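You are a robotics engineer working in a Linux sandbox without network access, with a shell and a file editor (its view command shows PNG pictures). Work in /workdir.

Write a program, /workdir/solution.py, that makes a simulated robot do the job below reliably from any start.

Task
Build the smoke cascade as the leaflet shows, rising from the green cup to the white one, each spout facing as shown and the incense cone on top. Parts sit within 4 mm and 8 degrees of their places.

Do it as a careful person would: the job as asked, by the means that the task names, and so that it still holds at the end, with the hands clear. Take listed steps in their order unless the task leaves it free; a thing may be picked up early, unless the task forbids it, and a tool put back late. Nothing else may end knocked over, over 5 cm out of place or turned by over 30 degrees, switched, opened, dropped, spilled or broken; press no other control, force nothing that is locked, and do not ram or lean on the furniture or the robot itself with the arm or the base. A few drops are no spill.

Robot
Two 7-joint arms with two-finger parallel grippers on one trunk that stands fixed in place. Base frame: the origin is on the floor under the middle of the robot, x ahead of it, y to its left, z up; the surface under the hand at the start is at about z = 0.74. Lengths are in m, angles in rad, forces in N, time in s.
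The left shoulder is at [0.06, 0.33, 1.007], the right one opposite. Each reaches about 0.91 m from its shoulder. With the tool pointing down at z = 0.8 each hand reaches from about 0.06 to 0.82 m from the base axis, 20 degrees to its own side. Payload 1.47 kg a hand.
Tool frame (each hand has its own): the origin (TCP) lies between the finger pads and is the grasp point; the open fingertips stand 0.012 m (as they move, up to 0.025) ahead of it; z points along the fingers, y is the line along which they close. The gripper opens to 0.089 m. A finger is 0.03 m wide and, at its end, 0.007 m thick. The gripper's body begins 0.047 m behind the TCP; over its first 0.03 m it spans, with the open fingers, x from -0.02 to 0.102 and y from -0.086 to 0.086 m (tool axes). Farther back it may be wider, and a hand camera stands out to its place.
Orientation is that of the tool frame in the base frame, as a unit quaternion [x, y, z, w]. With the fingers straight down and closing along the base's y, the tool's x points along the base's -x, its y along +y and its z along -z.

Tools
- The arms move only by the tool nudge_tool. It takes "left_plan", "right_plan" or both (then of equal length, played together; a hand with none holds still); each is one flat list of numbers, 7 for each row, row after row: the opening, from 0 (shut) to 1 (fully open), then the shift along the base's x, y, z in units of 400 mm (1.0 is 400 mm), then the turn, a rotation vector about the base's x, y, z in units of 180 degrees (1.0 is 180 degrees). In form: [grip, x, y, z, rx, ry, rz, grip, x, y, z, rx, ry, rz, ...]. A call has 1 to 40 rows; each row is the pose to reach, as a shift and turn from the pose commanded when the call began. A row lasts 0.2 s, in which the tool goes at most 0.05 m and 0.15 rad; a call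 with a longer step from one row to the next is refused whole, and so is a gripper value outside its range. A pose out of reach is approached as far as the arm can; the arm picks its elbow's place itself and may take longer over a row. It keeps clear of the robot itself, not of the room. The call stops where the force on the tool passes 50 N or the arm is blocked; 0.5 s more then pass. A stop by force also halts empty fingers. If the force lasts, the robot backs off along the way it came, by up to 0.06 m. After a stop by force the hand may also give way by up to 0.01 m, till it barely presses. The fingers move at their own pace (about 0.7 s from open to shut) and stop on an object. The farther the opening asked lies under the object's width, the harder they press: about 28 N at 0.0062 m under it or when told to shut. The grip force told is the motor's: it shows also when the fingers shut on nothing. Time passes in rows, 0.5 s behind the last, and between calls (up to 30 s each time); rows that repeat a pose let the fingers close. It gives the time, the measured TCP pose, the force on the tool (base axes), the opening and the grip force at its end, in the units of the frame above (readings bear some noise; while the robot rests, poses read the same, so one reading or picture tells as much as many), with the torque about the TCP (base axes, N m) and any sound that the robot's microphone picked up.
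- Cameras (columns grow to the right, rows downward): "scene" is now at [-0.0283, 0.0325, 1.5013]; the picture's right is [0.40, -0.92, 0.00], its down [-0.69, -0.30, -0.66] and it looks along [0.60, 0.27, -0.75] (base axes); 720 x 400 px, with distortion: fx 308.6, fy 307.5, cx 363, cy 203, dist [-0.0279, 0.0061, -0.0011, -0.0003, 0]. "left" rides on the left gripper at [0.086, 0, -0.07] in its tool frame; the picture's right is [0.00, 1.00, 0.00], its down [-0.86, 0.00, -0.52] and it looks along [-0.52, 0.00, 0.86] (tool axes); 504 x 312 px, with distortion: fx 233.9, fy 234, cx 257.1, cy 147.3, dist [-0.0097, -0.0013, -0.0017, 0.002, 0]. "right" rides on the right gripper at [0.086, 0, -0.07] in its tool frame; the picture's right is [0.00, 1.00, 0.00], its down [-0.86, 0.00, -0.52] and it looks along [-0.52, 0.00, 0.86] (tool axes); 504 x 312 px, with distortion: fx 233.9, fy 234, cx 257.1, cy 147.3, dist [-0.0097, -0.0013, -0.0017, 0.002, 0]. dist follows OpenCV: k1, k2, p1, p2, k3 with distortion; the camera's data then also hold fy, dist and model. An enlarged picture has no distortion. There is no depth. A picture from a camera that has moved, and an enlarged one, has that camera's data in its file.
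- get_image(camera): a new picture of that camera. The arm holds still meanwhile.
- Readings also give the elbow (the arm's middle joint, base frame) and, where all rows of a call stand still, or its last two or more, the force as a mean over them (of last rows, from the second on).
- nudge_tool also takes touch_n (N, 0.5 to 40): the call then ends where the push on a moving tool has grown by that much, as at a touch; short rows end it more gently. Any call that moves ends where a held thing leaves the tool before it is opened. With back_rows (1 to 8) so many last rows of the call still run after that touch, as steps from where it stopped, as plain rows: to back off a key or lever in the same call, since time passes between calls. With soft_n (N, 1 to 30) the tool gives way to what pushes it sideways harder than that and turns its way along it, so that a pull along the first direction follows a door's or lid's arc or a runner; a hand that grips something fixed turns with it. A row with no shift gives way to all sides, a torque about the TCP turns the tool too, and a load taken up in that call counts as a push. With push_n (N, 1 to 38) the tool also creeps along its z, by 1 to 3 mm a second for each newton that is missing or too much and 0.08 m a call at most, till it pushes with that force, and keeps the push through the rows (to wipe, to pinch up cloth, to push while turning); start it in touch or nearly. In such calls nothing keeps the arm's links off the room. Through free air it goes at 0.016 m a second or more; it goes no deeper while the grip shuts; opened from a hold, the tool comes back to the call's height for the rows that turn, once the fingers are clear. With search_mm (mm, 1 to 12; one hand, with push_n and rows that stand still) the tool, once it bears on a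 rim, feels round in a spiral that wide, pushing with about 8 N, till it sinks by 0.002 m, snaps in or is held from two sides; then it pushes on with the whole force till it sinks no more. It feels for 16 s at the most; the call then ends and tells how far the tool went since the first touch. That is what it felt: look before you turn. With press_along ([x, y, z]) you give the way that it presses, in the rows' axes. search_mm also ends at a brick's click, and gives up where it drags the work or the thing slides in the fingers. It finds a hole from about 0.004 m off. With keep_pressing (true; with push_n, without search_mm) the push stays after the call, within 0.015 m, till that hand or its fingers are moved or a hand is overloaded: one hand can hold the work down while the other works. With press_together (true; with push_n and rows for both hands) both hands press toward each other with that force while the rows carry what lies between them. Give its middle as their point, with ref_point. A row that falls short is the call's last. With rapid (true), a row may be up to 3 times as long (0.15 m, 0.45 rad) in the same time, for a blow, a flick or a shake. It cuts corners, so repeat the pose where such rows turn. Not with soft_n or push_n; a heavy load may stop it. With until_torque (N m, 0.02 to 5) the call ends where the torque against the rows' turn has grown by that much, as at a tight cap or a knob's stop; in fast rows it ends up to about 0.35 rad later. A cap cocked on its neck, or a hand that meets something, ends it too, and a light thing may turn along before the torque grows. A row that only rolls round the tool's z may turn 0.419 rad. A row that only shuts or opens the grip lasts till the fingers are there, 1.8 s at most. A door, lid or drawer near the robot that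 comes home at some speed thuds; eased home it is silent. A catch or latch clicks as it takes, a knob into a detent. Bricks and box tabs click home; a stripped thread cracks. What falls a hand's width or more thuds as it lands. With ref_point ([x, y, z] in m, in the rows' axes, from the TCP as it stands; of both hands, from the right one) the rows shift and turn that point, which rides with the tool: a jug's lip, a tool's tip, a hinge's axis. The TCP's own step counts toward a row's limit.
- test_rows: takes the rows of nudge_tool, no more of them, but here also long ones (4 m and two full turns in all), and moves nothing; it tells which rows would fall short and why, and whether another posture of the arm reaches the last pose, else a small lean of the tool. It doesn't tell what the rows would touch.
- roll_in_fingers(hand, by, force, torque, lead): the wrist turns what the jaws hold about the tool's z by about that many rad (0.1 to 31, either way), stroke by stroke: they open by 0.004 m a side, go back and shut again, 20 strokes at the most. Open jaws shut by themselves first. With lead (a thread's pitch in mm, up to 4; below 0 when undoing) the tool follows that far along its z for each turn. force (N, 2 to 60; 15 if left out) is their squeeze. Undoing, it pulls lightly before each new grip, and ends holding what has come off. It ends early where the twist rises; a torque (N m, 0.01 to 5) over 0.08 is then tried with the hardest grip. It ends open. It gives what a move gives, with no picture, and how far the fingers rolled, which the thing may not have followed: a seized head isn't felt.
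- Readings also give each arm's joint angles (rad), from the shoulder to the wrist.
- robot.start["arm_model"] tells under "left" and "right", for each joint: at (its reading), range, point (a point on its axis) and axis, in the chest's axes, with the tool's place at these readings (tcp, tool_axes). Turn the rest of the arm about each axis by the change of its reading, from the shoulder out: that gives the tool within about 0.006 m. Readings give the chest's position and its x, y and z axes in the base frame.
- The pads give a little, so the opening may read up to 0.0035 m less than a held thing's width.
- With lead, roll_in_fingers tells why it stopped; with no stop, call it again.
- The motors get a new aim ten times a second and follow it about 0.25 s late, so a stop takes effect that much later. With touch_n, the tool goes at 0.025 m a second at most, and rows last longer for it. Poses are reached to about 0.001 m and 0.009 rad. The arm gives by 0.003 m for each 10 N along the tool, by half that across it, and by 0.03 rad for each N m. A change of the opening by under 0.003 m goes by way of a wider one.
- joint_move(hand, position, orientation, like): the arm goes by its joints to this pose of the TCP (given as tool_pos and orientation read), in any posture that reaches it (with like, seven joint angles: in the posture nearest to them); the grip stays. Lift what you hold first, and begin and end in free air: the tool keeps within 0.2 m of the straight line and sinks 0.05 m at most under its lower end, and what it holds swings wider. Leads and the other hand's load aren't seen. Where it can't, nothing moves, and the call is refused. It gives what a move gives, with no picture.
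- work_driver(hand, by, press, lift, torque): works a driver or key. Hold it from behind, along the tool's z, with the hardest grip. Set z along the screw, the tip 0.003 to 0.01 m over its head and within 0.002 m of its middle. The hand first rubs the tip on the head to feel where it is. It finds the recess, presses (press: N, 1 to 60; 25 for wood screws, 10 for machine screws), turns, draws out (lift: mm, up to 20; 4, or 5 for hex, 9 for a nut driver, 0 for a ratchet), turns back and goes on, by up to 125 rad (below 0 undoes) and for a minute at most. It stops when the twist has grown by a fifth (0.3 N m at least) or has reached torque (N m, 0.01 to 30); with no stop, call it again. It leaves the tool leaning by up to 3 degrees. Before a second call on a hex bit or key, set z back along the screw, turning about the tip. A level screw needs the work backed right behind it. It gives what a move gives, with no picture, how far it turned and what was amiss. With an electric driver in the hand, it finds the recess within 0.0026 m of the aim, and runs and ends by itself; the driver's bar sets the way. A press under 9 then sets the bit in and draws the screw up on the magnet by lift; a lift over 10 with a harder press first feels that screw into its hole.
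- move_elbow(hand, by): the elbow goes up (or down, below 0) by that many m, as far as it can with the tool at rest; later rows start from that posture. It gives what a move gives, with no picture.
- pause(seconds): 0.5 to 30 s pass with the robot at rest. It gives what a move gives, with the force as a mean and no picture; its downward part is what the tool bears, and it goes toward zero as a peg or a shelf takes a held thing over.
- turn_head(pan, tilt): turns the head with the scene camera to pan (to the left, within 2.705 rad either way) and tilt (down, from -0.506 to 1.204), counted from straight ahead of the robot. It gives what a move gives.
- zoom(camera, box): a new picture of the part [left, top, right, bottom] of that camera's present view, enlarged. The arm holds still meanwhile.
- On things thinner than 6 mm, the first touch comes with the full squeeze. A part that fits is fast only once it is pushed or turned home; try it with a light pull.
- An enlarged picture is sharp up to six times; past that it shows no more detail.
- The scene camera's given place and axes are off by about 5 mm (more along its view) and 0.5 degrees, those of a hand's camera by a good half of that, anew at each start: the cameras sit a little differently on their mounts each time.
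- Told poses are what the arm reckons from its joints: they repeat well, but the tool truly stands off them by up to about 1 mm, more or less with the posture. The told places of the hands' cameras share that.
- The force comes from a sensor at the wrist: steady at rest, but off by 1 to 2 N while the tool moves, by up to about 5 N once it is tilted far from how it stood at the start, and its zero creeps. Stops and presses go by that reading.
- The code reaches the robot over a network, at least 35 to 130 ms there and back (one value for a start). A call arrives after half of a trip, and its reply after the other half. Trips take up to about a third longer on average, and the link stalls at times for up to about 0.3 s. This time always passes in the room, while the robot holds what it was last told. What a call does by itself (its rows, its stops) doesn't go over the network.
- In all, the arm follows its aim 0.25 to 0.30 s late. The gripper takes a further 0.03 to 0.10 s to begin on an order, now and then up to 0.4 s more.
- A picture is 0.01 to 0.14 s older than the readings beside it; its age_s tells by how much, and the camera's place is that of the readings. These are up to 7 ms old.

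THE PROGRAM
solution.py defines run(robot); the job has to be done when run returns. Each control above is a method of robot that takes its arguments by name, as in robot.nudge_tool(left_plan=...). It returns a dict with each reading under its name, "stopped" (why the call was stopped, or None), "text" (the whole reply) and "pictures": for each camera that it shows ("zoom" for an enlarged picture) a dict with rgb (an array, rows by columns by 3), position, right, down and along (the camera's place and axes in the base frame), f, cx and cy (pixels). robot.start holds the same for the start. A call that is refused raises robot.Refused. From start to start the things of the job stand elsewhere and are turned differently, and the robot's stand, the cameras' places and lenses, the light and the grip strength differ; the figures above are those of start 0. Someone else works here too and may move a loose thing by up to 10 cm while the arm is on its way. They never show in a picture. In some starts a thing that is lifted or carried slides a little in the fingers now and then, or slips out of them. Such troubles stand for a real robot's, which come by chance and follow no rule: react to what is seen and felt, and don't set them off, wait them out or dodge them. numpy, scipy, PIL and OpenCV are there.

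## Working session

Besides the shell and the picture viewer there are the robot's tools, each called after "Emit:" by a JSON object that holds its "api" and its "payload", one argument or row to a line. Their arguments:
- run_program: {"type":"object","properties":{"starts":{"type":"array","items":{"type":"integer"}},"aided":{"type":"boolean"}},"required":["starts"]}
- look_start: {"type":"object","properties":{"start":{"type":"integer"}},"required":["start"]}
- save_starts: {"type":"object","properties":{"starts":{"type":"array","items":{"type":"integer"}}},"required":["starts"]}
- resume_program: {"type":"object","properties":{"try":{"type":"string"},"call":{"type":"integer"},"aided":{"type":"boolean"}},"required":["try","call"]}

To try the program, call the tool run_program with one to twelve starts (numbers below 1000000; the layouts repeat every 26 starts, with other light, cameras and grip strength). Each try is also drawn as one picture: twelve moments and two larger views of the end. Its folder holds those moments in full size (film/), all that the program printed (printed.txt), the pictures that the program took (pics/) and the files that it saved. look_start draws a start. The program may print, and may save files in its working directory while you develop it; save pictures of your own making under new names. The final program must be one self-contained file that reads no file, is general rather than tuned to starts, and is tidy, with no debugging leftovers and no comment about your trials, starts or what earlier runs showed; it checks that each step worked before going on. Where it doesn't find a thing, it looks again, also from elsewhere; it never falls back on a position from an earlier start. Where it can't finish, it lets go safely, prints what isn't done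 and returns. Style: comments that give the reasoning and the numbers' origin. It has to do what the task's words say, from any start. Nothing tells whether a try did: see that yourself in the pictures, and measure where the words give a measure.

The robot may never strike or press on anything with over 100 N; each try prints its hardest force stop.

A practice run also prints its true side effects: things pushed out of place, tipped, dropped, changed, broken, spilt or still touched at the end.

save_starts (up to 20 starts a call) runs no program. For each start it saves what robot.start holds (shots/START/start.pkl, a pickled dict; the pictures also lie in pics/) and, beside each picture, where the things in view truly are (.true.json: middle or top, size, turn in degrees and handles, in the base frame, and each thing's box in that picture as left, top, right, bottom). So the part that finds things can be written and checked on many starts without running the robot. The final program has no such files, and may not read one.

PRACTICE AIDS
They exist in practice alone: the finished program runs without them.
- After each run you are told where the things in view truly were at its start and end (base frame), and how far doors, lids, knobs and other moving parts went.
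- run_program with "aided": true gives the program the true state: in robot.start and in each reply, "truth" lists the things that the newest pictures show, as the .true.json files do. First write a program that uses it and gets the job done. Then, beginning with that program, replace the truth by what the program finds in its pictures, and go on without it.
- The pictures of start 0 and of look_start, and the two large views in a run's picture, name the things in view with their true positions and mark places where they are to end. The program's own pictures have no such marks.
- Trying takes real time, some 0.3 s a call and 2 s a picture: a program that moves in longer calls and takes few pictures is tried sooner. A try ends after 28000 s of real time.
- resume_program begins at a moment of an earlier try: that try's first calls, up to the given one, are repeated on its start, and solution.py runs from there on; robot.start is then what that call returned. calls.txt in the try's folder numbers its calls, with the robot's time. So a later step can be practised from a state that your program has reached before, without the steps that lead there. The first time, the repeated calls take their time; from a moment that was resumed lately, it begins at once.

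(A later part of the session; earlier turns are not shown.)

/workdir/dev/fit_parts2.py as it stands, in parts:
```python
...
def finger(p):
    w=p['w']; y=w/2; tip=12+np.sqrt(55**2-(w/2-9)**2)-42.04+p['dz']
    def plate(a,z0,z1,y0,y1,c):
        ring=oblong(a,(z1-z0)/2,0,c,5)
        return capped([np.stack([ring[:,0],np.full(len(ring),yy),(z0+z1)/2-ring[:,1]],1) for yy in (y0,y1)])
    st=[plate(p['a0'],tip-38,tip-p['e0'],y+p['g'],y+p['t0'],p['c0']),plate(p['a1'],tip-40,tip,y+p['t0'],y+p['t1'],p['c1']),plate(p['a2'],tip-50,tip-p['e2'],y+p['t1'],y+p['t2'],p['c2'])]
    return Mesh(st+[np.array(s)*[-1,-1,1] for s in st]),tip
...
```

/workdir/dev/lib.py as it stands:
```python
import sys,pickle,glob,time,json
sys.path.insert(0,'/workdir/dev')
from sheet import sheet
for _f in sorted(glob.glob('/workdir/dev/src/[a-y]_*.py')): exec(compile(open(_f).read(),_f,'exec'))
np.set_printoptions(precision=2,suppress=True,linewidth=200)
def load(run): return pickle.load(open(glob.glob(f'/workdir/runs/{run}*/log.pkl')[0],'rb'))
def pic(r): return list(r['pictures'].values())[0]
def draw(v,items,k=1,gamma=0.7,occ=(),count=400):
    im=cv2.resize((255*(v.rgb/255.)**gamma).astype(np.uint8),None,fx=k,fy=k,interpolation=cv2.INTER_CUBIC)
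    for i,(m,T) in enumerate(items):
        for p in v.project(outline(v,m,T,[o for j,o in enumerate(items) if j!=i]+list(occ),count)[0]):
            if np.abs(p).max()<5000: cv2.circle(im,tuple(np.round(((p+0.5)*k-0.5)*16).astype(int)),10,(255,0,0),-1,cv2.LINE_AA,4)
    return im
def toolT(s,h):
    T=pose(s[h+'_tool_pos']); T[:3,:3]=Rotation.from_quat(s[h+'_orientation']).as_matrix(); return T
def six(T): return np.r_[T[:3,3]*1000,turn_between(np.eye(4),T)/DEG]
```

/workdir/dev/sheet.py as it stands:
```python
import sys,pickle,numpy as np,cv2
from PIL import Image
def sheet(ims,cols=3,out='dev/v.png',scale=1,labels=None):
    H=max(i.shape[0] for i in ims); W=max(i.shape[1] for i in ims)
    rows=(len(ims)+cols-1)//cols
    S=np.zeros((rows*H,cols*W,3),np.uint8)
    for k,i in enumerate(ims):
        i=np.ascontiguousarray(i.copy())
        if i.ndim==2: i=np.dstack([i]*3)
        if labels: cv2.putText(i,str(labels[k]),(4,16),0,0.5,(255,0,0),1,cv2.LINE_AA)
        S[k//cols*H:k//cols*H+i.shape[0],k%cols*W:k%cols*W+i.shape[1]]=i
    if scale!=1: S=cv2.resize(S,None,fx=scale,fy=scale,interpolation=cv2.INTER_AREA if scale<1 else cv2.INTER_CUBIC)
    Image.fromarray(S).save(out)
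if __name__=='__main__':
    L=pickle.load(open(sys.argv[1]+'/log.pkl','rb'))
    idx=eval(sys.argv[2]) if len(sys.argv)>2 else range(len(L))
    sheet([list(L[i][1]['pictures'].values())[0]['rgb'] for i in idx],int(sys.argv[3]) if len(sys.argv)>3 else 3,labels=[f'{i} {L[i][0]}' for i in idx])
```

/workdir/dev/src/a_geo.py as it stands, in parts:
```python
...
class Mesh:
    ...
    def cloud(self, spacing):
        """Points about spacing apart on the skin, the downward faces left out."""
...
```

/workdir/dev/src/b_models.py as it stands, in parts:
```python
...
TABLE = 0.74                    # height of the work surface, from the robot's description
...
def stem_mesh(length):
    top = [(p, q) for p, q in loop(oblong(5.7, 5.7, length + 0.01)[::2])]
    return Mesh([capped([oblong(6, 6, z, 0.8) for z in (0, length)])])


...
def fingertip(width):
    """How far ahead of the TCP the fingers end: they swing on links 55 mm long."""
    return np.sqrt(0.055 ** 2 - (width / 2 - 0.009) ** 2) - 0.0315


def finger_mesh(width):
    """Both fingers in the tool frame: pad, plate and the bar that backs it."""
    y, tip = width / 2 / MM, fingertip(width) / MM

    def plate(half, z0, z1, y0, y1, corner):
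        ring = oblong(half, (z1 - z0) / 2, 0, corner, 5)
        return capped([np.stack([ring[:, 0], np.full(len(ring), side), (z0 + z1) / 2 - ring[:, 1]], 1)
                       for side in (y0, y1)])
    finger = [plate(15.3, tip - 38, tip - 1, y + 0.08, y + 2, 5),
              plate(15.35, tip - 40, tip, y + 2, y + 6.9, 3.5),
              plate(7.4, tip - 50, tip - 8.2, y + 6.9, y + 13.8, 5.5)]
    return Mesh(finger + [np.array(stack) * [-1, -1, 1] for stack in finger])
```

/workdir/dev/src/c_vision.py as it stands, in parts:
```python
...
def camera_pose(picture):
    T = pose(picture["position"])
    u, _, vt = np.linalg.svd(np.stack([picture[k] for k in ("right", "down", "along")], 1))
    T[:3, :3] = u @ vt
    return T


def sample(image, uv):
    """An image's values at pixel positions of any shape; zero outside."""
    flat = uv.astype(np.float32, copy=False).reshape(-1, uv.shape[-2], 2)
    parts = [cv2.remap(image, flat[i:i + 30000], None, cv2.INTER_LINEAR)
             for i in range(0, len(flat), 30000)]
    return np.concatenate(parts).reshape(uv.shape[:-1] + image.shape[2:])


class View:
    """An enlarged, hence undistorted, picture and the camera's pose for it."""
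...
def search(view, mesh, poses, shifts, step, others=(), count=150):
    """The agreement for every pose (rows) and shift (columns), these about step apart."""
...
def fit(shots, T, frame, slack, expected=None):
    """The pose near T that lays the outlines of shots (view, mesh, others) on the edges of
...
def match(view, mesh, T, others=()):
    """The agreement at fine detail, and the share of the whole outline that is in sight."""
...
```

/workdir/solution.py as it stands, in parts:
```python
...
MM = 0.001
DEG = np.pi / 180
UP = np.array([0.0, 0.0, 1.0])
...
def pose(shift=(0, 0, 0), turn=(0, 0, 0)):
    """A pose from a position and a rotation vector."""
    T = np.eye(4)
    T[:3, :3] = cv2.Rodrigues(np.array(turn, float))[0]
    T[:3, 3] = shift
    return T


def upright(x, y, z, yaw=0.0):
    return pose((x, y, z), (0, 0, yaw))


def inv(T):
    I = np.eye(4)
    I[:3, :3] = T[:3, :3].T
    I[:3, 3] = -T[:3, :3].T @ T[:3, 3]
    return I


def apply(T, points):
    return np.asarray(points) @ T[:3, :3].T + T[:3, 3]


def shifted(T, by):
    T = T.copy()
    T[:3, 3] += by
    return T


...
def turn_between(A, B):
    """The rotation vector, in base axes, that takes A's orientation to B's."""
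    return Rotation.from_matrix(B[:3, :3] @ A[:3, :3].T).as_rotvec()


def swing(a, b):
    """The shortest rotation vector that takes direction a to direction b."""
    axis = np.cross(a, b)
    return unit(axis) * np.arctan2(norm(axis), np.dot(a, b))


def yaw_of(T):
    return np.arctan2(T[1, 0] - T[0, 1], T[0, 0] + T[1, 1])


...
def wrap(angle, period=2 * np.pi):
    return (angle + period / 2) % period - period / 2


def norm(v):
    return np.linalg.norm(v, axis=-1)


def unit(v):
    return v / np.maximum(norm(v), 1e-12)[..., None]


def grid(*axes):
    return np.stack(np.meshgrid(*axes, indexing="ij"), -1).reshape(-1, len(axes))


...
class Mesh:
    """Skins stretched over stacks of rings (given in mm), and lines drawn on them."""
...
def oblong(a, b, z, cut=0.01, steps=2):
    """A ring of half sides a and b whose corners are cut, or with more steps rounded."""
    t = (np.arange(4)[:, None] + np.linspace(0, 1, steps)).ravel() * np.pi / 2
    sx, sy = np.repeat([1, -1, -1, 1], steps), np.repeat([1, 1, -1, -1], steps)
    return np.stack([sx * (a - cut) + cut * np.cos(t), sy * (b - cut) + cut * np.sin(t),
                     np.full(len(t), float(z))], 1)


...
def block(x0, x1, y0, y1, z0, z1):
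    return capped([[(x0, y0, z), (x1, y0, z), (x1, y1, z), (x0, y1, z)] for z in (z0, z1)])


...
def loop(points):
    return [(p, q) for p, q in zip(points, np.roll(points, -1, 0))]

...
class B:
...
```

```bash
cd /workdir/dev/src
cat > d_arm.py <<'EOF'


# ---------------------------------------------------------------- the arms

WIDEST = 0.0888                 # the gripper's full opening
DOWN = pose(turn=(0, np.pi, 0))
MOUNT = pose((0.086, 0, -0.0703), (0, -31.13 * DEG, 0)) @ pose(turn=(0, 0, np.pi / 2))


class Trouble(Exception):
    """A step did not work; the message says what was seen or felt."""


def tool_at(point, yaw, tilt=0.0):
    """A tool pose with the fingers down. They point away from the camera's side by tilt,
    and at yaw 0 the camera rides on the robot's side."""
    return pose(point, (0, 0, yaw)) @ pose(turn=(0, -tilt, 0)) @ DOWN


def hull(narrow, wide):
    """Boxes in the tool frame (low and high corners; y for one side) that hold the gripper
    at all openings from narrow to wide. The sizes are from side views of it."""
    y0, y1, tip = narrow / 2 / MM, wide / 2 / MM, fingertip(narrow) / MM
    boxes = np.array([(-15.5, 15.5, y0, y1 + 7, tip - 40, tip),         # plate
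                      (-8, 8, y0, y1 + 14, tip - 50, tip - 8),          # its backing
                      (-15, 15, y0, y1 + 20, -60, tip - 36),            # the linkage, in steps
                      (-15, 15, y0, y1 + 34, -80, tip - 46),
                      (-10, 10, y0, y1 + 53, -90, tip - 53),
                      (-25, 35, -55, 55, -100, -43),                    # body
                      (-42, 42, -55, 55, -250, -100),                   # body and wrist
                      (-60, -30, -20, 20, -122, -82),                   # plug
                      (70, 115, -16, 16, -102, -62),                    # camera
                      (35, 85, -6, 6, -130, -88)]) * MM                 # its strut
    return boxes[:, 0::2], boxes[:, 1::2]


def gap(T, boxes, cloud):
    """The least distance from boxes at pose T (mirrored in y) to the points of a cloud,
    each less its doubt (fourth column), and the height of the boxes over the table."""
    middle, half = (boxes[1] + boxes[0]) / 2, (boxes[1] - boxes[0]) / 2
    lowest = (middle @ T[2, :3] - 2 * np.maximum(middle[:, 1] * T[2, 1], 0) - half @ np.abs(T[2, :3])).min()
    near = cloud[cloud[:, 2] + cloud[:, 3] > T[2, 3] + lowest - 0.03]
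    x, y, z = apply(inv(T), near[:, :3]).T
    least = min(np.min(np.maximum(np.maximum(abs(x - m[0]) - h[0], abs(abs(y) - m[1]) - h[1]),
                                  abs(z - m[2]) - h[2]) - near[:, 3], initial=0.03)
                for m, h in zip(middle, half))
    return least, T[2, 3] + lowest - TABLE


class Arm:
    def __init__(self, robot, side):
        self.robot, self.side, self.reply = robot, side, robot.start
        self.sign = 1 if side == "left" else -1
        self.shoulder = np.array([0.06, 0.33 * self.sign, 1.007])
        self.rest = tool_at((0.26, 0.52 * self.sign, 1.09), 0.76 * self.sign)
        self.mount = MOUNT          # the camera's true place on the tool, once measured
        self.offset = np.zeros(3)   # between the tool's place by the camera and by the readings
        self.aim = self.measured()  # the commanded pose, from which rows are counted
        self.opening = self.width()
        self.load, self.grip = None, None       # the held part and its pose in the tool frame

    def reading(self, name):
        return self.reply[f"{self.side}_{name}"]

    def width(self):
        return self.reading("width")

    def measured(self):
        return pose(self.reading("tool_pos") + self.offset,
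                    Rotation.from_quat(self.reading("orientation")).as_rotvec())

    def posture(self, T):
        """The reach left at pose T, and the last joint's turn there (0 with the camera on
        the shoulder's side). From the arm's model: the wrist lies 0.247 m behind the TCP and
        0.076 m off the tool's axis, and at most 0.649 m from the shoulder."""
        z = T[:3, 2]
        span = T[:3, 3] - 0.247 * z - self.shoulder
        out = unit(span - (span @ z) * z)
        reach = norm(span - 0.076 * out)
        return min(0.649 - reach, reach - 0.2), np.arctan2(-out @ T[:3, 1], -out @ T[:3, 0])

    def line(self, A, B, step=0.04, turn_step=0.13):
        """Poses on the straight way from A to B, turning the way round that the wrist can."""
        def parts(T):
            lean = swing(-UP, T[:3, 2])
            bearing = np.arctan2(*(T[:3, 3] - self.shoulder)[1::-1])
            return lean, yaw_of(pose(turn=-lean) @ T @ DOWN), bearing - self.posture(T)[1]
        (lean0, yaw0, free0), (lean1, yaw1, free1) = parts(A), parts(B)
        turn = free1 - free0 + wrap(yaw1 - yaw0 - free1 + free0)
        way = B[:3, 3] - A[:3, 3]
        n = int(max(norm(way) / step, np.hypot(turn, norm(lean1 - lean0)) / turn_step)) + 1
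        return [pose(A[:3, 3] + way * t, lean0 + (lean1 - lean0) * t) @ upright(0, 0, 0, yaw0 + turn * t) @ DOWN
                for t in np.arange(1, n + 1) / n]

    def rows(self, poses):
        grip = np.clip(self.opening / WIDEST, 0, 1)
        return {f"{self.side}_plan": [float(x) for T in poses for x in
                                      (grip, *(T - self.aim)[:3, 3] / 0.4, *turn_between(self.aim, T) / np.pi)]}

    def move(self, T, step=0.04):
        """Straight to T through free air; the last row is repeated to let the arm settle."""
        poses = self.line(self.aim, T, step) + [T]
        for i in range(0, len(poses), 40):
            self.reply = self.robot.nudge_tool(**self.rows(poses[i:i + 40]))
            self.aim, at = poses[i:i + 40][-1], self.measured()
            if self.reply["stopped"] or norm((at - self.aim)[:3, 3]) > 5 * MM or norm(turn_between(at, self.aim)) > 0.05:
                self.aim = at
                raise Trouble(f"the {self.side} arm: {self.reply['stopped'] or 'it fell short'}")

    def lower(self, depth, force):
        """Down by depth or until something pushes back by force; returns what is left of depth."""
        T = shifted(self.aim, -UP * depth)
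        self.reply = self.robot.nudge_tool(**self.rows(self.line(self.aim, T, 3 * MM)[-40:]), touch_n=force)
        at = self.measured()
        self.aim = shifted(T, UP * (at[2, 3] - T[2, 3])) if self.reply["stopped"] else T
        if norm((at - self.aim)[:3, 3]) > 4 * MM:
            self.aim = at
        return at[2, 3] - T[2, 3]

    def open_to(self, width):
        self.opening = min(width, WIDEST)
        self.reply = self.robot.nudge_tool(**self.rows([self.aim] * 2))

    def zoom(self, box):
        """A picture from the hand. Its camera data are finer than the tool's readings, so
        the tool's pose is taken from them."""
        picture = self.robot.zoom(camera=self.side, box=[float(b) for b in box])["pictures"]["zoom"]
        self.aim = camera_pose(picture) @ inv(MOUNT)
        self.offset = self.aim[:3, 3] - self.reading("tool_pos")
        view = View(picture, self.aim @ self.mount)
        view.fingers = [(finger_mesh(self.width(), linkage=True), self.aim)]
        return view

    def look(self, points):
        return self.zoom(box_round(self.robot.start["pictures"][self.side], self.aim @ self.mount, points))

    def calibrate(self):
        """Measures how the camera sits on its mount from the fingers at three openings."""
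        shots = []
        for width in (0.014, 0.04, 0.066):
            self.open_to(width)
            view = self.look(grid((-0.02, 0.02), (-0.05, 0.05), (-0.005, 0.026)) @ self.aim[:3, :3].T + self.aim[:3, 3])
            view.T, view.eye = MOUNT, MOUNT[:3, 3]
            shots.append((view, finger_mesh(self.width()), ()))
        shifts = grid(*[np.arange(-10, 11) * MM] * 3)
        scores = sum(search(view, mesh, [np.eye(4)], shifts, MM)[0] for view, mesh, _ in shots)
        # The spread is that which the robot's description gives for the mount, or a little more.
        T = fit(shots, pose(shifts[scores.argmax()]), MOUNT, np.r_[[5 * MM] * 3, [0.3 * DEG] * 3], np.eye(4))
        good = np.mean([match(view, mesh, T)[0] for view, mesh, _ in shots]) > 0.35
        if good:
            self.mount = inv(T) @ MOUNT
        return good
EOF
python3 - <<'EOF'
s=open('b_models.py').read()
s=s.replace('''def finger_mesh(width):
    """Both fingers in the tool frame: pad, plate and the bar that backs it."""''','''def finger_mesh(width, linkage=False):
    """Both fingers in the tool frame: pad, plate, the bar that backs it and, where it only
    matters what they hide, a block for the linkage."""''')
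s=s.replace('''    return Mesh(finger + [np''','''    if linkage:
        finger.append(block(-15, 15, y + 3, y + 45, -80, tip - 34))
    return Mesh(finger + [np''')
s=s.replace('''    top = [(p, q) for p, q in loop(oblong(5.7, 5.7, length + 0.01)[::2])]
''','')
open('b_models.py','w').write(s)
s=open('c_vision.py').read()
s=s.replace('''def sample(image, uv):''','''def box_round(camera, T, points):
    """The zoom box, of the picture's own shape, that shows the points from camera pose T."""
    size = np.array(camera["rgb"].shape[1::-1])
    q = apply(inv(T), points)
    uv = q[:, :2] / np.maximum(q[:, 2:], 0.01) * camera["f"] + [camera["cx"], camera["cy"]]
    low, high = np.clip(uv.min(0), 0, size), np.clip(uv.max(0), 0, size)
    half = size / 2 * np.clip(((high - low) / size).max(), 1 / 6, 1)
    middle = np.clip((low + high) / 2, half, size - half)
    return np.r_[middle - half, middle + half]


def sample(image, uv):''')
open('c_vision.py','w').write(s)
EOF
cd ..; cat > z_data.py <<'EOF'

import pickle
class Rec:
    def __init__(s,robot): s.robot=robot; s.start=robot.start; s.Refused=robot.Refused; s.log=[('start',{},robot.start)]
    def __getattr__(s,n):
        def f(**kw):
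            r=getattr(s.robot,n)(**kw); s.log.append((n,kw,r)); return r
        return f
def run(robot):
    robot=Rec(robot); np.set_printoptions(precision=2,suppress=True,linewidth=200)
    try:
        arms=[Arm(robot,h) for h in('left','right')]
        for a in arms:
            g=a.calibrate(); d=inv(MOUNT)@a.mount; print(a.side,g,d[:3,3]*1000,turn_between(np.eye(4),d)/DEG)
            a.move(a.rest); print(a.reading('joint angles'),a.reading('elbow'))
        cam=robot.start['pictures']['scene']
        r=robot.zoom(camera='scene',box=[120.,66.,600.,333.])
        b=np.array([t for t in r['truth'] if t['name']=='black basin'][0]['centre']); az=np.arctan2(b[1],b[0]); F=upright(b[0],b[1],TABLE,az)
        robot.turn_head(pan=float(az),tilt=float(np.arctan2(0.76,norm(b[:2]))))
        T=camera_pose(robot.zoom(camera='scene',box=[160.,70.,560.,292.])['pictures']['zoom'])
        for x in(-0.13,0.15):
            for y in(-0.25,0.25):
                robot.zoom(camera='scene',box=[float(v) for v in box_round(cam,T,apply(F,grid((x-0.16,x+0.16),(y-0.28,y+0.28),(0,0.03))))])
    finally:
        pickle.dump(robot.log,open('log.pkl','wb'))
EOF
cat src/[a-d]_*.py z_data.py > ../solution.py; python3 -c "
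from lib import *
print(MOUNT); a=Arm(type('R',(),{'start':pickle.load(open('../shots/0/start.pkl','rb'))}),'left'); print(a.posture(a.aim),a.reading('joint angles'),a.posture(a.rest))
a=Arm(type('R',(),{'start':pickle.load(open('../shots/0/start.pkl','rb'))}),'right'); print(a.posture(a.aim),a.reading('joint angles'),a.posture(a.rest))
print(a.posture(tool_at((0.4768,-0.3174,0.7786),(-120.6+22.5)*DEG)), 'J7 was -1.545')
for n in range(26):
    s=pickle.load(open(f'../shots/{n}/start.pkl','rb')); o=[]
    for h in('left','right'):
        a=Arm(type('R',(),{'start':s}),h); o+=[a.aim[:3,3],round(a.posture(a.aim)[1],2),s[h+'_joint angles'][6]]
    print(n,*o)
"
```

```text
[[ 0.   -0.86 -0.52  0.09]
 [ 1.    0.    0.    0.  ]
 [ 0.   -0.52  0.86 -0.07]
 [ 0.    0.    0.    1.  ]]
(np.float64(0.1839185098708705), np.float64(0.10356129177184828)) [1.646, -1.014, -1.112, 2.208, -0.866, 1.559, -2.302] (np.float64(0.18580426741889944), np.float64(0.0002372451242291024))
(np.float64(0.17562731114560753), np.float64(-0.6017553180940785)) [0.503, 0.028, 0.101, 1.913, -0.003, 1.199, -2.538] (np.float64(0.18580426741889944), np.float64(-0.0002372451242291024))
(np.float64(0.1414973177791346), np.float64(-1.7423891186589349)) J7 was -1.545
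0 [0.45 0.29 0.98] 0.1 -2.302 [ 0.46 -0.06  1.  ] -0.6 -2.538
1 [0.44 0.68 1.03] -0.73 2.382 [ 0.37 -0.13  1.09] -0.57 -2.428
2 [0.47 0.65 1.01] -0.66 2.475 [ 0.45 -0.25  1.03] -0.2 -2.307
3 [0.45 0.67 1.03] -0.72 2.398 [ 0.41 -0.22  1.04] -0.31 -2.44
4 [0.45 0.67 1.  ] -0.72 2.419 [ 0.42 -0.2   1.04] -0.35 -2.414
5 [0.46 0.66 1.03] -0.69 2.426 [ 0.48 -0.24  1.01] -0.21 -2.606
6 [0.51 0.37 1.01] -0.1 -2.484 [ 0.39 -0.06  1.09] -0.69 -2.452
7 [0.33 0.63 1.05] -0.84 2.274 [ 0.44 -0.14  1.02] -0.46 -2.48
8 [0.58 0.2  0.98] 0.24 -2.866 [ 0.42 -0.2   1.07] -0.35 -2.461
9 [0.31 0.64 0.99] -0.89 2.353 [ 0.45 -0.12  1.05] -0.49 -2.615
10 [0.58 0.22 0.98] 0.21 -2.822 [ 0.43 -0.17  1.01] -0.4 -2.436
11 [0.45 0.67 1.01] -0.71 2.426 [ 0.4  -0.23  1.09] -0.29 -2.424
12 [0.32 0.63 1.01] -0.86 2.36 [ 0.38 -0.08  1.08] -0.66 -2.461
13 [0.48 0.63 1.04] -0.62 2.494 [ 0.38 -0.26  1.09] -0.22 -2.426
14 [0.44 0.15 1.05] 0.44 -2.658 [ 0.4  -0.23  1.08] -0.28 -2.426
15 [0.34 0.62 0.98] -0.8 2.353 [ 0.44 -0.13  1.02] -0.48 -2.595
16 [0.07 0.73 1.02] -1.55 1.607 [0.39 0.07 1.07] -0.89 -2.248
17 [0.33 0.63 1.09] -0.83 2.283 [ 0.45 -0.12  0.99] -0.5 -2.632
18 [0.39 0.25 1.06] 0.23 -2.766 [ 0.38 -0.09  1.06] -0.64 -2.466
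19 [0.07 0.73 1.09] -1.55 1.6 [0.46 0.06 1.  ] -0.77 -2.36
20 [0.47 0.26 1.  ] 0.17 -2.375 [ 0.44 -0.15  1.02] -0.45 -2.48
21 [0.07 0.73 0.99] -1.55 1.595 [0.46 0.05 1.03] -0.76 -2.372
22 [0.47 0.65 1.02] -0.67 2.426 [ 0.47 -0.25  1.01] -0.2 -2.655
23 [0.33 0.62 1.07] -0.82 2.29 [ 0.43 -0.16  1.01] -0.43 -2.452
24 [0.45 0.66 1.07] -0.7 2.417 [ 0.53 -0.23  1.  ] -0.21 -2.545
25 [0.38 0.1  1.07] 0.63 -2.466 [ 0.43 -0.17  1.03] -0.4 -2.475
```

```bash
cd /workdir/dev/src
python3 - <<'EOF'
s=open('d_arm.py').read()
s=s.replace("0.76 * self.sign)","0.76 * self.sign + np.pi)")
s=s.replace('''(0 with the camera on
        the shoulder's side).''','''(0 with the camera on
        the far side).''')
s=s.replace("np.arctan2(-out @ T[:3, 1], -out @ T[:3, 0])","np.arctan2(-out @ T[:3, 1], out @ T[:3, 0])")
s=s.replace('''            return lean, yaw_of(pose(turn=-lean) @ T @ DOWN), bearing - self.posture(T)[1]
''','''            roll = self.posture(T)[1]
            if abs(roll) > 2.7:     # near half a turn only the joint's reading tells which way round
                joint = -self.sign * self.reading("joint angles")[6]
                roll = joint + wrap(roll - joint)
            return lean, yaw_of(pose(turn=-lean) @ T @ DOWN), bearing - roll
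''')
open('d_arm.py','w').write(s)
EOF
cd ..; cat src/[a-d]_*.py z_data.py > ../solution.py
```

```text
(no output)
```

Emit:
{"api": "run_program", "payload": {
  "starts": [26,28,32,33,35,39,42,45,47,49,50,29],
  "aided": true
}}

```text
start 26: the program ran to its end; ended at 25 s after 21 calls; force stops 0; side effects: none; picture: runs/012_start26/film.png
truly, at the start (base frame, m): black basin middle [0.582, 0.11, 0.753], turned -92.0 degrees; shortest stem middle [0.599, 0.296, 0.773], turned -105.0 degrees; green spouted cup middle [0.565, -0.131, 0.756], turned 117.0 degrees; short stem middle [0.623, 0.385, 0.785], turned -105.0 degrees; yellow spouted cup middle [0.446, 0.295, 0.756], turned -80.0 degrees; long stem middle [0.587, 0.252, 0.797], turned -105.0 degrees; blue spouted cup middle [0.419, 0.118, 0.756], turned 107.0 degrees; longest stem middle [0.611, 0.341, 0.809], turned -105.0 degrees; white spouted cup middle [0.497, 0.437, 0.756], turned -11.0 degrees; brass cone collar middle [0.772, -0.237, 0.753], turned 175.0 degrees; incense cone middle [0.539, -0.019, 0.758], turned 172.0 degrees; stem holder middle [0.605, 0.319, 0.752], turned -105.0 degrees; leaflet middle [0.8, 0.086, 0.873], turned -86.0 degrees
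truly, at the end (base frame, m): black basin middle [0.582, 0.11, 0.753], turned -92.0 degrees; shortest stem middle [0.599, 0.296, 0.773], turned -105.0 degrees; green spouted cup middle [0.565, -0.131, 0.756], turned 117.0 degrees; short stem middle [0.623, 0.385, 0.785], turned -105.0 degrees; yellow spouted cup middle [0.446, 0.295, 0.756], turned -80.0 degrees; long stem middle [0.587, 0.252, 0.797], turned -105.0 degrees; blue spouted cup middle [0.419, 0.118, 0.756], turned 107.0 degrees; longest stem middle [0.611, 0.341, 0.809], turned -105.0 degrees; white spouted cup middle [0.497, 0.437, 0.756], turned -11.0 degrees; brass cone collar middle [0.772, -0.237, 0.753], turned 175.0 degrees; incense cone middle [0.539, -0.019, 0.758], turned 172.0 degrees
left True [ 0.63  0.2  -0.2 ] [0.01 0.5  0.03]
[0.155, -0.871, -0.539, 2.255, -0.407, 1.67, 0.506] [-0.129, 0.3871, 1.2299]
right True [-0.62  1.1  -5.37] [ 0.02  0.03 -0.18]
[-0.791, -0.681, 0.024, 2.276, 0.014, 1.548, -0.016] [-0.0401, -0.227, 1.268]

start 28: the program ran to its end; ended at 22 s after 21 calls; force stops 0; side effects: none; picture: runs/012_start28/film.png
truly, at the start (base frame, m): black basin middle [0.673, -0.003, 0.753], turned -168.0 degrees; shortest stem middle [0.734, 0.214, 0.773], turned -58.0 degrees; green spouted cup middle [0.611, -0.187, 0.756], turned -101.0 degrees; short stem middle [0.685, 0.293, 0.785], turned -58.0 degrees; yellow spouted cup middle [0.553, 0.23, 0.756], turned 165.0 degrees; long stem middle [0.758, 0.175, 0.797], turned -58.0 degrees; blue spouted cup middle [0.513, -0.295, 0.756], turned 1.0 degrees; longest stem middle [0.709, 0.254, 0.809], turned -58.0 degrees; white spouted cup middle [0.485, 0.025, 0.756], turned -123.0 degrees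; brass cone collar middle [0.501, -0.174, 0.753], turned 120.0 degrees; incense cone middle [0.732, -0.158, 0.758], turned -73.0 degrees; raw paste bar middle [0.455, 0.845, 0.746], turned -90.0 degrees; raw paste bar middle [0.502, 0.845, 0.746], turned -90.0 degrees; raw paste bar middle [0.549, 0.845, 0.746], turned -90.0 degrees; raw paste bar middle [0.596, 0.845, 0.746], turned -90.0 degrees; wooden punch middle [0.645, 0.845, 0.756], turned -90.0 degrees
truly, at the end (base frame, m): black basin middle [0.673, -0.003, 0.753], turned -168.0 degrees; shortest stem middle [0.734, 0.214, 0.773], turned -58.0 degrees; green spouted cup middle [0.611, -0.187, 0.756], turned -101.0 degrees; short stem middle [0.685, 0.293, 0.785], turned -58.0 degrees; yellow spouted cup middle [0.553, 0.23, 0.756], turned 165.0 degrees; long stem middle [0.758, 0.175, 0.797], turned -58.0 degrees; blue spouted cup middle [0.513, -0.295, 0.756], turned 1.0 degrees; longest stem middle [0.709, 0.254, 0.809], turned -58.0 degrees; white spouted cup middle [0.485, 0.025, 0.756], turned -123.0 degrees; brass cone collar middle [0.501, -0.174, 0.753], turned 120.0 degrees; incense cone middle [0.732, -0.158, 0.758], turned -73.0 degrees
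left True [ 0.95  0.65 -1.14] [-0.23  0.17  0.29]
[-0.216, -0.747, -0.342, 2.274, -0.232, 1.581, 0.279] [-0.103, 0.312, 1.2549]
right True [-1.76  1.43 -3.24] [ 0.19  0.34 -0.25]
[-0.113, -0.771, -0.405, 2.264, -0.278, 1.604, 0.337] [-0.111, -0.3311, 1.251]

start 32: the program ran to its end; ended at 22 s after 21 calls; force stops 0; side effects: none; picture: runs/012_start32/film.png
truly, at the start (base frame, m): black basin middle [0.549, 0.076, 0.753], turned -85.0 degrees; shortest stem middle [0.645, 0.277, 0.773], turned -90.0 degrees; green spouted cup middle [0.582, -0.078, 0.756], turned -105.0 degrees; short stem middle [0.645, 0.369, 0.785], turned -90.0 degrees; yellow spouted cup middle [0.628, 0.465, 0.756], turned -154.0 degrees; long stem middle [0.645, 0.231, 0.797], turned -90.0 degrees; blue spouted cup middle [0.402, 0.079, 0.756], turned -102.0 degrees; longest stem middle [0.645, 0.323, 0.809], turned -90.0 degrees; white spouted cup middle [0.552, 0.283, 0.756], turned -73.0 degrees; brass cone collar middle [0.802, -0.201, 0.753], turned 4.0 degrees; incense cone middle [0.47, -0.196, 0.758], turned 32.0 degrees; raw paste bar middle [0.355, 0.895, 0.746], turned -90.0 degrees; raw paste bar middle [0.402, 0.895, 0.746], turned -90.0 degrees; raw paste bar middle [0.449, 0.895, 0.746], turned -90.0 degrees; raw paste bar middle [0.496, 0.895, 0.746], turned -90.0 degrees; wooden punch middle [0.545, 0.895, 0.756], turned -90.0 degrees
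truly, at the end (base frame, m): black basin middle [0.549, 0.076, 0.753], turned -85.0 degrees; shortest stem middle [0.645, 0.277, 0.773], turned -90.0 degrees; green spouted cup middle [0.582, -0.078, 0.756], turned -105.0 degrees; short stem middle [0.645, 0.369, 0.785], turned -90.0 degrees; yellow spouted cup middle [0.628, 0.465, 0.756], turned -154.0 degrees; long stem middle [0.645, 0.231, 0.797], turned -90.0 degrees; blue spouted cup middle [0.402, 0.079, 0.756], turned -102.0 degrees; longest stem middle [0.645, 0.323, 0.809], turned -90.0 degrees; white spouted cup middle [0.552, 0.283, 0.756], turned -73.0 degrees; brass cone collar middle [0.802, -0.201, 0.753], turned 4.0 degrees; incense cone middle [0.47, -0.196, 0.758], turned 32.0 degrees
left True [-1.01 -1.54 -1.21] [0.   0.25 0.03]
[-0.103, -0.775, -0.41, 2.269, -0.279, 1.604, 0.346] [-0.1119, 0.3329, 1.25]
right True [ 0.67 -1.13 -4.47] [ 0.12 -0.23  0.02]
[-0.531, -0.693, -0.15, 2.274, -0.096, 1.557, 0.115] [-0.071, -0.2619, 1.2661]

start 33: the program ran to its end; ended at 24 s after 21 calls; force stops 0; side effects: none; picture: runs/012_start33/film.png
truly, at the start (base frame, m): black basin middle [0.566, 0.049, 0.753], turned 107.0 degrees; shortest stem middle [0.644, 0.259, 0.773], turned -120.0 degrees; green spouted cup middle [0.617, -0.211, 0.756], turned -166.0 degrees; short stem middle [0.69, 0.339, 0.785], turned -120.0 degrees; yellow spouted cup middle [0.508, 0.3, 0.756], turned 0.0 degrees; long stem middle [0.621, 0.219, 0.797], turned -120.0 degrees; blue spouted cup middle [0.758, -0.261, 0.756], turned -9.0 degrees; longest stem middle [0.667, 0.299, 0.809], turned -120.0 degrees; white spouted cup middle [0.551, 0.453, 0.756], turned -126.0 degrees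; brass cone collar middle [0.505, -0.14, 0.753], turned 9.0 degrees; incense cone middle [0.711, -0.015, 0.758], turned 49.0 degrees; raw paste bar middle [0.405, 0.895, 0.746], turned -90.0 degrees; raw paste bar middle [0.452, 0.895, 0.746], turned -90.0 degrees
truly, at the end (base frame, m): black basin middle [0.566, 0.049, 0.753], turned 107.0 degrees; shortest stem middle [0.644, 0.259, 0.773], turned -120.0 degrees; green spouted cup middle [0.617, -0.211, 0.756], turned -166.0 degrees; short stem middle [0.69, 0.339, 0.785], turned -120.0 degrees; yellow spouted cup middle [0.508, 0.3, 0.756], turned 0.0 degrees; long stem middle [0.621, 0.219, 0.797], turned -120.0 degrees; blue spouted cup middle [0.758, -0.261, 0.756], turned -9.0 degrees; longest stem middle [0.667, 0.299, 0.809], turned -120.0 degrees; white spouted cup middle [0.551, 0.453, 0.756], turned -126.0 degrees; brass cone collar middle [0.505, -0.14, 0.753], turned 9.0 degrees; incense cone middle [0.711, -0.015, 0.758], turned 49.0 degrees
left True [-3.37  1.82  1.73] [-0.05  0.07  0.03]
[-0.483, -0.702, -0.178, 2.281, -0.113, 1.552, 0.138] [-0.0767, 0.2691, 1.264]
right True [-0.95  0.1  -8.16] [ 0.2  -0.08 -0.09]
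[-0.077, -0.78, -0.424, 2.258, -0.293, 1.616, 0.363] [-0.1129, -0.3381, 1.249]

start 35: the program ran to its end; ended at 22 s after 21 calls; force stops 0; side effects: none; picture: runs/012_start35/film.png
truly, at the start (base frame, m): black basin middle [0.662, 0.067, 0.753], turned -93.0 degrees; shortest stem middle [0.677, 0.296, 0.773], turned -93.0 degrees; green spouted cup middle [0.662, -0.128, 0.756], turned -84.0 degrees; short stem middle [0.682, 0.388, 0.785], turned -93.0 degrees; yellow spouted cup middle [0.506, 0.254, 0.756], turned -25.0 degrees; long stem middle [0.675, 0.25, 0.797], turned -93.0 degrees; blue spouted cup middle [0.504, 0.113, 0.756], turned -117.0 degrees; longest stem middle [0.68, 0.342, 0.809], turned -93.0 degrees; white spouted cup middle [0.507, 0.425, 0.756], turned 100.0 degrees; brass cone collar middle [0.535, -0.208, 0.753], turned 37.0 degrees; incense cone middle [0.64, -0.213, 0.758], turned 22.0 degrees; raw paste bar middle [0.405, 0.895, 0.746], turned -90.0 degrees; raw paste bar middle [0.452, 0.895, 0.746], turned -90.0 degrees; raw paste bar middle [0.499, 0.895, 0.746], turned -90.0 degrees
truly, at the end (base frame, m): black basin middle [0.662, 0.067, 0.753], turned -93.0 degrees; shortest stem middle [0.677, 0.296, 0.773], turned -93.0 degrees; green spouted cup middle [0.662, -0.128, 0.756], turned -84.0 degrees; short stem middle [0.682, 0.388, 0.785], turned -93.0 degrees; yellow spouted cup middle [0.506, 0.254, 0.756], turned -25.0 degrees; long stem middle [0.675, 0.25, 0.797], turned -93.0 degrees; blue spouted cup middle [0.504, 0.113, 0.756], turned -117.0 degrees; longest stem middle [0.68, 0.342, 0.809], turned -93.0 degrees; white spouted cup middle [0.507, 0.425, 0.756], turned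 100.0 degrees; brass cone collar middle [0.535, -0.208, 0.753], turned 37.0 degrees; incense cone middle [0.64, -0.213, 0.758], turned 22.0 degrees
left True [-1.55 -0.78 -3.51] [ 0.12 -0.06  0.21]
[0.155, -0.871, -0.538, 2.257, -0.407, 1.67, 0.508] [-0.1288, 0.387, 1.2301]
right True [ 0.79 -0.35 -2.42] [ 0.01 -0.35  0.01]
[-0.534, -0.688, -0.148, 2.272, -0.093, 1.555, 0.112] [-0.0701, -0.2619, 1.266]

start 39: the program ran to its end; ended at 23 s after 21 calls; force stops 0; side effects: none; picture: runs/012_start39/film.png
truly, at the start (base frame, m): black basin middle [0.632, 0.025, 0.753], turned -99.0 degrees; shortest stem middle [0.714, 0.228, 0.773], turned -85.0 degrees; green spouted cup middle [0.672, -0.267, 0.756], turned -158.0 degrees; short stem middle [0.706, 0.32, 0.785], turned -85.0 degrees; yellow spouted cup middle [0.637, -0.154, 0.756], turned 85.0 degrees; long stem middle [0.718, 0.182, 0.797], turned -85.0 degrees; blue spouted cup middle [0.686, -0.406, 0.756], turned -172.0 degrees; longest stem middle [0.71, 0.274, 0.809], turned -85.0 degrees; white spouted cup middle [0.571, 0.186, 0.756], turned 119.0 degrees; brass cone collar middle [0.475, -0.169, 0.753], turned -53.0 degrees; incense cone middle [0.781, 0.016, 0.758], turned 59.0 degrees; raw paste bar middle [0.455, 0.845, 0.746], turned -90.0 degrees
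truly, at the end (base frame, m): black basin middle [0.632, 0.025, 0.753], turned -99.0 degrees; shortest stem middle [0.714, 0.228, 0.773], turned -85.0 degrees; green spouted cup middle [0.672, -0.267, 0.756], turned -158.0 degrees; short stem middle [0.706, 0.32, 0.785], turned -85.0 degrees; yellow spouted cup middle [0.637, -0.154, 0.756], turned 85.0 degrees; long stem middle [0.718, 0.182, 0.797], turned -85.0 degrees; blue spouted cup middle [0.686, -0.406, 0.756], turned -172.0 degrees; longest stem middle [0.71, 0.274, 0.809], turned -85.0 degrees; white spouted cup middle [0.571, 0.186, 0.756], turned 119.0 degrees; brass cone collar middle [0.475, -0.169, 0.753], turned -53.0 degrees; incense cone middle [0.781, 0.016, 0.758], turned 59.0 degrees
left True [-2.21  2.78  2.78] [-0.02  0.05  0.07]
[-0.414, -0.709, -0.225, 2.278, -0.145, 1.559, 0.171] [-0.0839, 0.2801, 1.263]
right True [ 0.74  2.17 -0.89] [0.03 0.1  0.19]
[-0.136, -0.77, -0.391, 2.269, -0.265, 1.6, 0.325] [-0.1099, -0.3271, 1.2509]

start 42: the program ran to its end; ended at 22 s after 21 calls; force stops 0; side effects: none; picture: runs/012_start42/film.png
truly, at the start (base frame, m): black basin middle [0.503, 0.448, 0.753], turned -34.0 degrees; shortest stem middle [0.378, 0.659, 0.773], turned -47.0 degrees; green spouted cup middle [0.658, 0.103, 0.756], turned -71.0 degrees; short stem middle [0.315, 0.726, 0.785], turned -47.0 degrees; yellow spouted cup middle [0.364, 0.352, 0.756], turned 57.0 degrees; long stem middle [0.409, 0.625, 0.797], turned -47.0 degrees; blue spouted cup middle [0.656, 0.342, 0.756], turned -63.0 degrees; longest stem middle [0.346, 0.692, 0.809], turned -47.0 degrees; white spouted cup middle [0.246, 0.659, 0.756], turned 97.0 degrees; brass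 cone collar middle [0.704, 0.176, 0.753], turned 45.0 degrees; incense cone middle [0.543, 0.234, 0.758], turned 168.0 degrees; stem holder middle [0.362, 0.675, 0.752], turned -47.0 degrees
truly, at the end (base frame, m): black basin middle [0.503, 0.448, 0.753], turned -34.0 degrees; shortest stem middle [0.378, 0.659, 0.773], turned -47.0 degrees; green spouted cup middle [0.658, 0.103, 0.756], turned -71.0 degrees; short stem middle [0.315, 0.726, 0.785], turned -47.0 degrees; yellow spouted cup middle [0.364, 0.352, 0.756], turned 57.0 degrees; long stem middle [0.409, 0.625, 0.797], turned -47.0 degrees; blue spouted cup middle [0.656, 0.342, 0.756], turned -63.0 degrees; longest stem middle [0.346, 0.692, 0.809], turned -47.0 degrees; white spouted cup middle [0.246, 0.659, 0.756], turned 97.0 degrees; brass cone collar middle [0.704, 0.176, 0.753], turned 45.0 degrees; incense cone middle [0.543, 0.234, 0.758], turned 168.0 degrees; stem holder middle [0.362, 0.675, 0.752], turned -47.0 degrees
left True [ 4.91 -0.54 -1.82] [-0.01 -0.23  0.22]
[-0.62, -0.688, -0.091, 2.281, -0.056, 1.546, 0.07] [-0.0609, 0.2489, 1.2671]
right True [-0.03  3.11  0.22] [ 0.04 -0.05  0.06]
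[-0.592, -0.688, -0.113, 2.276, -0.072, 1.552, 0.086] [-0.064, -0.2539, 1.2662]

start 45: the program ran to its end; ended at 22 s after 21 calls; force stops 0; side effects: none; picture: runs/012_start45/film.png
truly, at the start (base frame, m): black basin middle [0.499, 0.483, 0.753], turned 54.0 degrees; shortest stem middle [0.413, 0.673, 0.773], turned -46.0 degrees; green spouted cup middle [0.617, 0.137, 0.756], turned -179.0 degrees; short stem middle [0.349, 0.739, 0.785], turned -46.0 degrees; long stem middle [0.445, 0.639, 0.797], turned -46.0 degrees; blue spouted cup middle [0.34, 0.389, 0.756], turned -146.0 degrees; longest stem middle [0.381, 0.706, 0.809], turned -46.0 degrees; white spouted cup middle [0.285, 0.442, 0.756], turned -136.0 degrees; brass cone collar middle [0.612, 0.256, 0.753], turned -19.0 degrees; incense cone middle [0.785, 0.267, 0.758], turned -31.0 degrees; stem holder middle [0.397, 0.689, 0.752], turned -46.0 degrees; leaflet middle [0.659, 0.628, 0.873], turned -46.0 degrees
truly, at the end (base frame, m): black basin middle [0.499, 0.483, 0.753], turned 54.0 degrees; shortest stem middle [0.413, 0.673, 0.773], turned -46.0 degrees; green spouted cup middle [0.617, 0.137, 0.756], turned -179.0 degrees; short stem middle [0.349, 0.739, 0.785], turned -46.0 degrees; yellow spouted cup middle [0.191, 0.597, 0.756], turned -89.0 degrees; long stem middle [0.445, 0.639, 0.797], turned -46.0 degrees; blue spouted cup middle [0.34, 0.389, 0.756], turned -146.0 degrees; longest stem middle [0.381, 0.706, 0.809], turned -46.0 degrees; white spouted cup middle [0.285, 0.442, 0.756], turned -136.0 degrees; brass cone collar middle [0.612, 0.256, 0.753], turned -19.0 degrees; incense cone middle [0.785, 0.267, 0.758], turned -31.0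 degrees; stem holder middle [0.397, 0.689, 0.752], turned -46.0 degrees
left True [ 1.07  0.97 -2.68] [0.13 0.19 0.01]
[-0.543, -0.693, -0.145, 2.281, -0.089, 1.55, 0.105] [-0.0699, 0.2599, 1.2661]
right True [0.77 1.96 6.18] [-0.1   0.09 -0.26]
[-0.398, -0.709, -0.234, 2.272, -0.152, 1.564, 0.187] [-0.0852, -0.282, 1.263]

start 47: the program ran to its end; ended at 23 s after 21 calls; force stops 0; side effects: none; picture: runs/012_start47/film.png
truly, at the start (base frame, m): black basin middle [0.494, 0.442, 0.753], turned -136.0 degrees; shortest stem middle [0.383, 0.6, 0.773], turned -12.0 degrees; green spouted cup middle [0.444, 0.259, 0.756], turned 87.0 degrees; short stem middle [0.293, 0.618, 0.785], turned -12.0 degrees; yellow spouted cup middle [0.317, 0.408, 0.756], turned -175.0 degrees; long stem middle [0.428, 0.591, 0.797], turned -12.0 degrees; blue spouted cup middle [0.707, 0.141, 0.756], turned -171.0 degrees; longest stem middle [0.338, 0.609, 0.809], turned -12.0 degrees; white spouted cup middle [0.211, 0.523, 0.756], turned -86.0 degrees; brass cone collar middle [0.659, 0.248, 0.753], turned -49.0 degrees; incense cone middle [0.78, 0.357, 0.758], turned -99.0 degrees; stem holder middle [0.361, 0.605, 0.752], turned -12.0 degrees
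truly, at the end (base frame, m): black basin middle [0.494, 0.442, 0.753], turned -136.0 degrees; shortest stem middle [0.383, 0.6, 0.773], turned -12.0 degrees; green spouted cup middle [0.444, 0.259, 0.756], turned 87.0 degrees; short stem middle [0.293, 0.618, 0.785], turned -12.0 degrees; yellow spouted cup middle [0.317, 0.408, 0.756], turned -175.0 degrees; long stem middle [0.428, 0.591, 0.797], turned -12.0 degrees; blue spouted cup middle [0.707, 0.141, 0.756], turned -171.0 degrees; longest stem middle [0.338, 0.609, 0.809], turned -12.0 degrees; white spouted cup middle [0.211, 0.523, 0.756], turned -86.0 degrees; brass cone collar middle [0.659, 0.248, 0.753], turned -49.0 degrees; incense cone middle [0.78, 0.357, 0.758], turned -99.0 degrees; stem holder middle [0.361, 0.605, 0.752], turned -12.0 degrees
left True [-2.14  0.23 -3.9 ] [-0.04  0.29  0.06]
[-0.597, -0.693, -0.105, 2.281, -0.068, 1.546, 0.08] [-0.0639, 0.2521, 1.266]
right True [ 0.91  0.27 -2.31] [ 0.03 -0.05  0.03]
[-0.438, -0.702, -0.204, 2.274, -0.136, 1.562, 0.169] [-0.08, -0.2762, 1.2641]

start 49: the program ran to its end; ended at 22 s after 21 calls; force stops 0; side effects: none; picture: runs/012_start49/film.png
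truly, at the start (base frame, m): black basin middle [0.705, 0.091, 0.753], turned -83.0 degrees; shortest stem middle [0.735, 0.309, 0.773], turned -78.0 degrees; green spouted cup middle [0.746, -0.263, 0.756], turned 122.0 degrees; short stem middle [0.715, 0.399, 0.785], turned -78.0 degrees; yellow spouted cup middle [0.538, 0.296, 0.756], turned -109.0 degrees; long stem middle [0.744, 0.264, 0.797], turned -78.0 degrees; blue spouted cup middle [0.627, -0.092, 0.756], turned 9.0 degrees; longest stem middle [0.725, 0.354, 0.809], turned -78.0 degrees; white spouted cup middle [0.625, 0.246, 0.756], turned -164.0 degrees; brass cone collar middle [0.707, -0.058, 0.753], turned 2.0 degrees; incense cone middle [0.568, -0.051, 0.758], turned -88.0 degrees; raw paste bar middle [0.455, 0.895, 0.746], turned -90.0 degrees; raw paste bar middle [0.502, 0.895, 0.746], turned -90.0 degrees
truly, at the end (base frame, m): black basin middle [0.705, 0.091, 0.753], turned -83.0 degrees; shortest stem middle [0.735, 0.309, 0.773], turned -78.0 degrees; green spouted cup middle [0.746, -0.263, 0.756], turned 122.0 degrees; short stem middle [0.715, 0.399, 0.785], turned -78.0 degrees; yellow spouted cup middle [0.538, 0.296, 0.756], turned -109.0 degrees; long stem middle [0.744, 0.264, 0.797], turned -78.0 degrees; blue spouted cup middle [0.627, -0.092, 0.756], turned 9.0 degrees; longest stem middle [0.725, 0.354, 0.809], turned -78.0 degrees; white spouted cup middle [0.625, 0.246, 0.756], turned -164.0 degrees; brass cone collar middle [0.707, -0.058, 0.753], turned 2.0 degrees; incense cone middle [0.568, -0.051, 0.758], turned -88.0 degrees
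left True [ 2.28 -0.37 -3.47] [ 0.1   0.41 -0.16]
[-0.476, -0.702, -0.183, 2.281, -0.119, 1.552, 0.147] [-0.0778, 0.2701, 1.2639]
right True [-0.98  0.1   4.19] [-0.06 -0.14 -0.24]
[-0.466, -0.705, -0.192, 2.278, -0.124, 1.555, 0.148] [-0.079, -0.271, 1.2642]

start 50: the program ran to its end; ended at 25 s after 21 calls; force stops 0; side effects: none; picture: runs/012_start50/film.png
truly, at the start (base frame, m): black basin middle [0.585, 0.048, 0.753], turned 97.0 degrees; shortest stem middle [0.733, 0.189, 0.773], turned -87.0 degrees; green spouted cup middle [0.713, -0.296, 0.756], turned 134.0 degrees; short stem middle [0.727, 0.281, 0.785], turned -87.0 degrees; yellow spouted cup middle [0.706, -0.113, 0.756], turned -92.0 degrees; long stem middle [0.736, 0.143, 0.797], turned -87.0 degrees; blue spouted cup middle [0.547, -0.13, 0.756], turned 4.0 degrees; longest stem middle [0.73, 0.235, 0.809], turned -87.0 degrees; white spouted cup middle [0.699, 0.404, 0.756], turned 136.0 degrees; brass cone collar middle [0.802, -0.365, 0.753], turned 157.0 degrees; incense cone middle [0.664, -0.184, 0.758], turned 175.0 degrees; stem holder middle [0.732, 0.212, 0.752], turned -87.0 degrees; leaflet middle [0.912, 0.024, 0.873], turned -91.0 degrees
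truly, at the end (base frame, m): black basin middle [0.585, 0.048, 0.753], turned 97.0 degrees; shortest stem middle [0.733, 0.189, 0.773], turned -87.0 degrees; green spouted cup middle [0.713, -0.296, 0.756], turned 134.0 degrees; short stem middle [0.727, 0.281, 0.785], turned -87.0 degrees; yellow spouted cup middle [0.706, -0.113, 0.756], turned -92.0 degrees; long stem middle [0.736, 0.143, 0.797], turned -87.0 degrees; blue spouted cup middle [0.547, -0.13, 0.756], turned 4.0 degrees; longest stem middle [0.73, 0.235, 0.809], turned -87.0 degrees; white spouted cup middle [0.699, 0.404, 0.756], turned 136.0 degrees; brass cone collar middle [0.802, -0.365, 0.753], turned 157.0 degrees; incense cone middle [0.664, -0.184, 0.758], turned 175.0 degrees
left True [-3.89 -2.64 -0.52] [0.07 0.13 0.12]
[-1.367, -0.761, 0.379, 2.271, 0.26, 1.595, -0.326] [0.045, 0.163, 1.2529]
right True [ 0.5   3.15 -1.63] [0.15 0.13 0.16]
[-0.084, -0.782, -0.415, 2.269, -0.291, 1.606, 0.365] [-0.1142, -0.3368, 1.249]

start 29: the program ran to its end; ended at 23 s after 21 calls; force stops 0; side effects: none; picture: runs/012_start29/film.png
truly, at the start (base frame, m): black basin middle [0.601, 0.014, 0.753], turned -90.0 degrees; shortest stem middle [0.638, 0.227, 0.773], turned -91.0 degrees; green spouted cup middle [0.463, -0.358, 0.756], turned 118.0 degrees; short stem middle [0.64, 0.319, 0.785], turned -91.0 degrees; yellow spouted cup middle [0.544, 0.318, 0.756], turned 152.0 degrees; long stem middle [0.637, 0.181, 0.797], turned -91.0 degrees; blue spouted cup middle [0.454, -0.08, 0.756], turned 10.0 degrees; longest stem middle [0.639, 0.273, 0.809], turned -91.0 degrees; white spouted cup middle [0.444, 0.273, 0.756], turned -47.0 degrees; brass cone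 collar middle [0.552, -0.132, 0.753], turned -26.0 degrees; incense cone middle [0.505, -0.284, 0.758], turned -10.0 degrees; raw paste bar middle [0.449, 0.845, 0.746], turned -90.0 degrees; raw paste bar middle [0.402, 0.845, 0.746], turned -90.0 degrees; raw paste bar middle [0.496, 0.845, 0.746], turned -90.0 degrees; wooden punch middle [0.545, 0.845, 0.756], turned -90.0 degrees; raw paste bar middle [0.355, 0.845, 0.746], turned -90.0 degrees
truly, at the end (base frame, m): black basin middle [0.601, 0.014, 0.753], turned -90.0 degrees; shortest stem middle [0.638, 0.227, 0.773], turned -91.0 degrees; green spouted cup middle [0.463, -0.358, 0.756], turned 118.0 degrees; short stem middle [0.64, 0.319, 0.785], turned -91.0 degrees; yellow spouted cup middle [0.544, 0.318, 0.756], turned 152.0 degrees; long stem middle [0.637, 0.181, 0.797], turned -91.0 degrees; blue spouted cup middle [0.454, -0.08, 0.756], turned 10.0 degrees; longest stem middle [0.639, 0.273, 0.809], turned -91.0 degrees; white spouted cup middle [0.444, 0.273, 0.756], turned -47.0 degrees; brass cone collar middle [0.552, -0.132, 0.753], turned -26.0 degrees; incense cone middle [0.505, -0.284, 0.758], turned -10.0 degrees
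left True [ 2.46 -1.16 -8.48] [ 0.05 -0.13  0.25]
[-0.052, -0.789, -0.436, 2.264, -0.309, 1.616, 0.379] [-0.1152, 0.3429, 1.2469]
right True [0.24 2.2  0.46] [-0.16  0.12  0.05]
[-0.117, -0.771, -0.398, 2.267, -0.276, 1.602, 0.342] [-0.1109, -0.33, 1.251]
```

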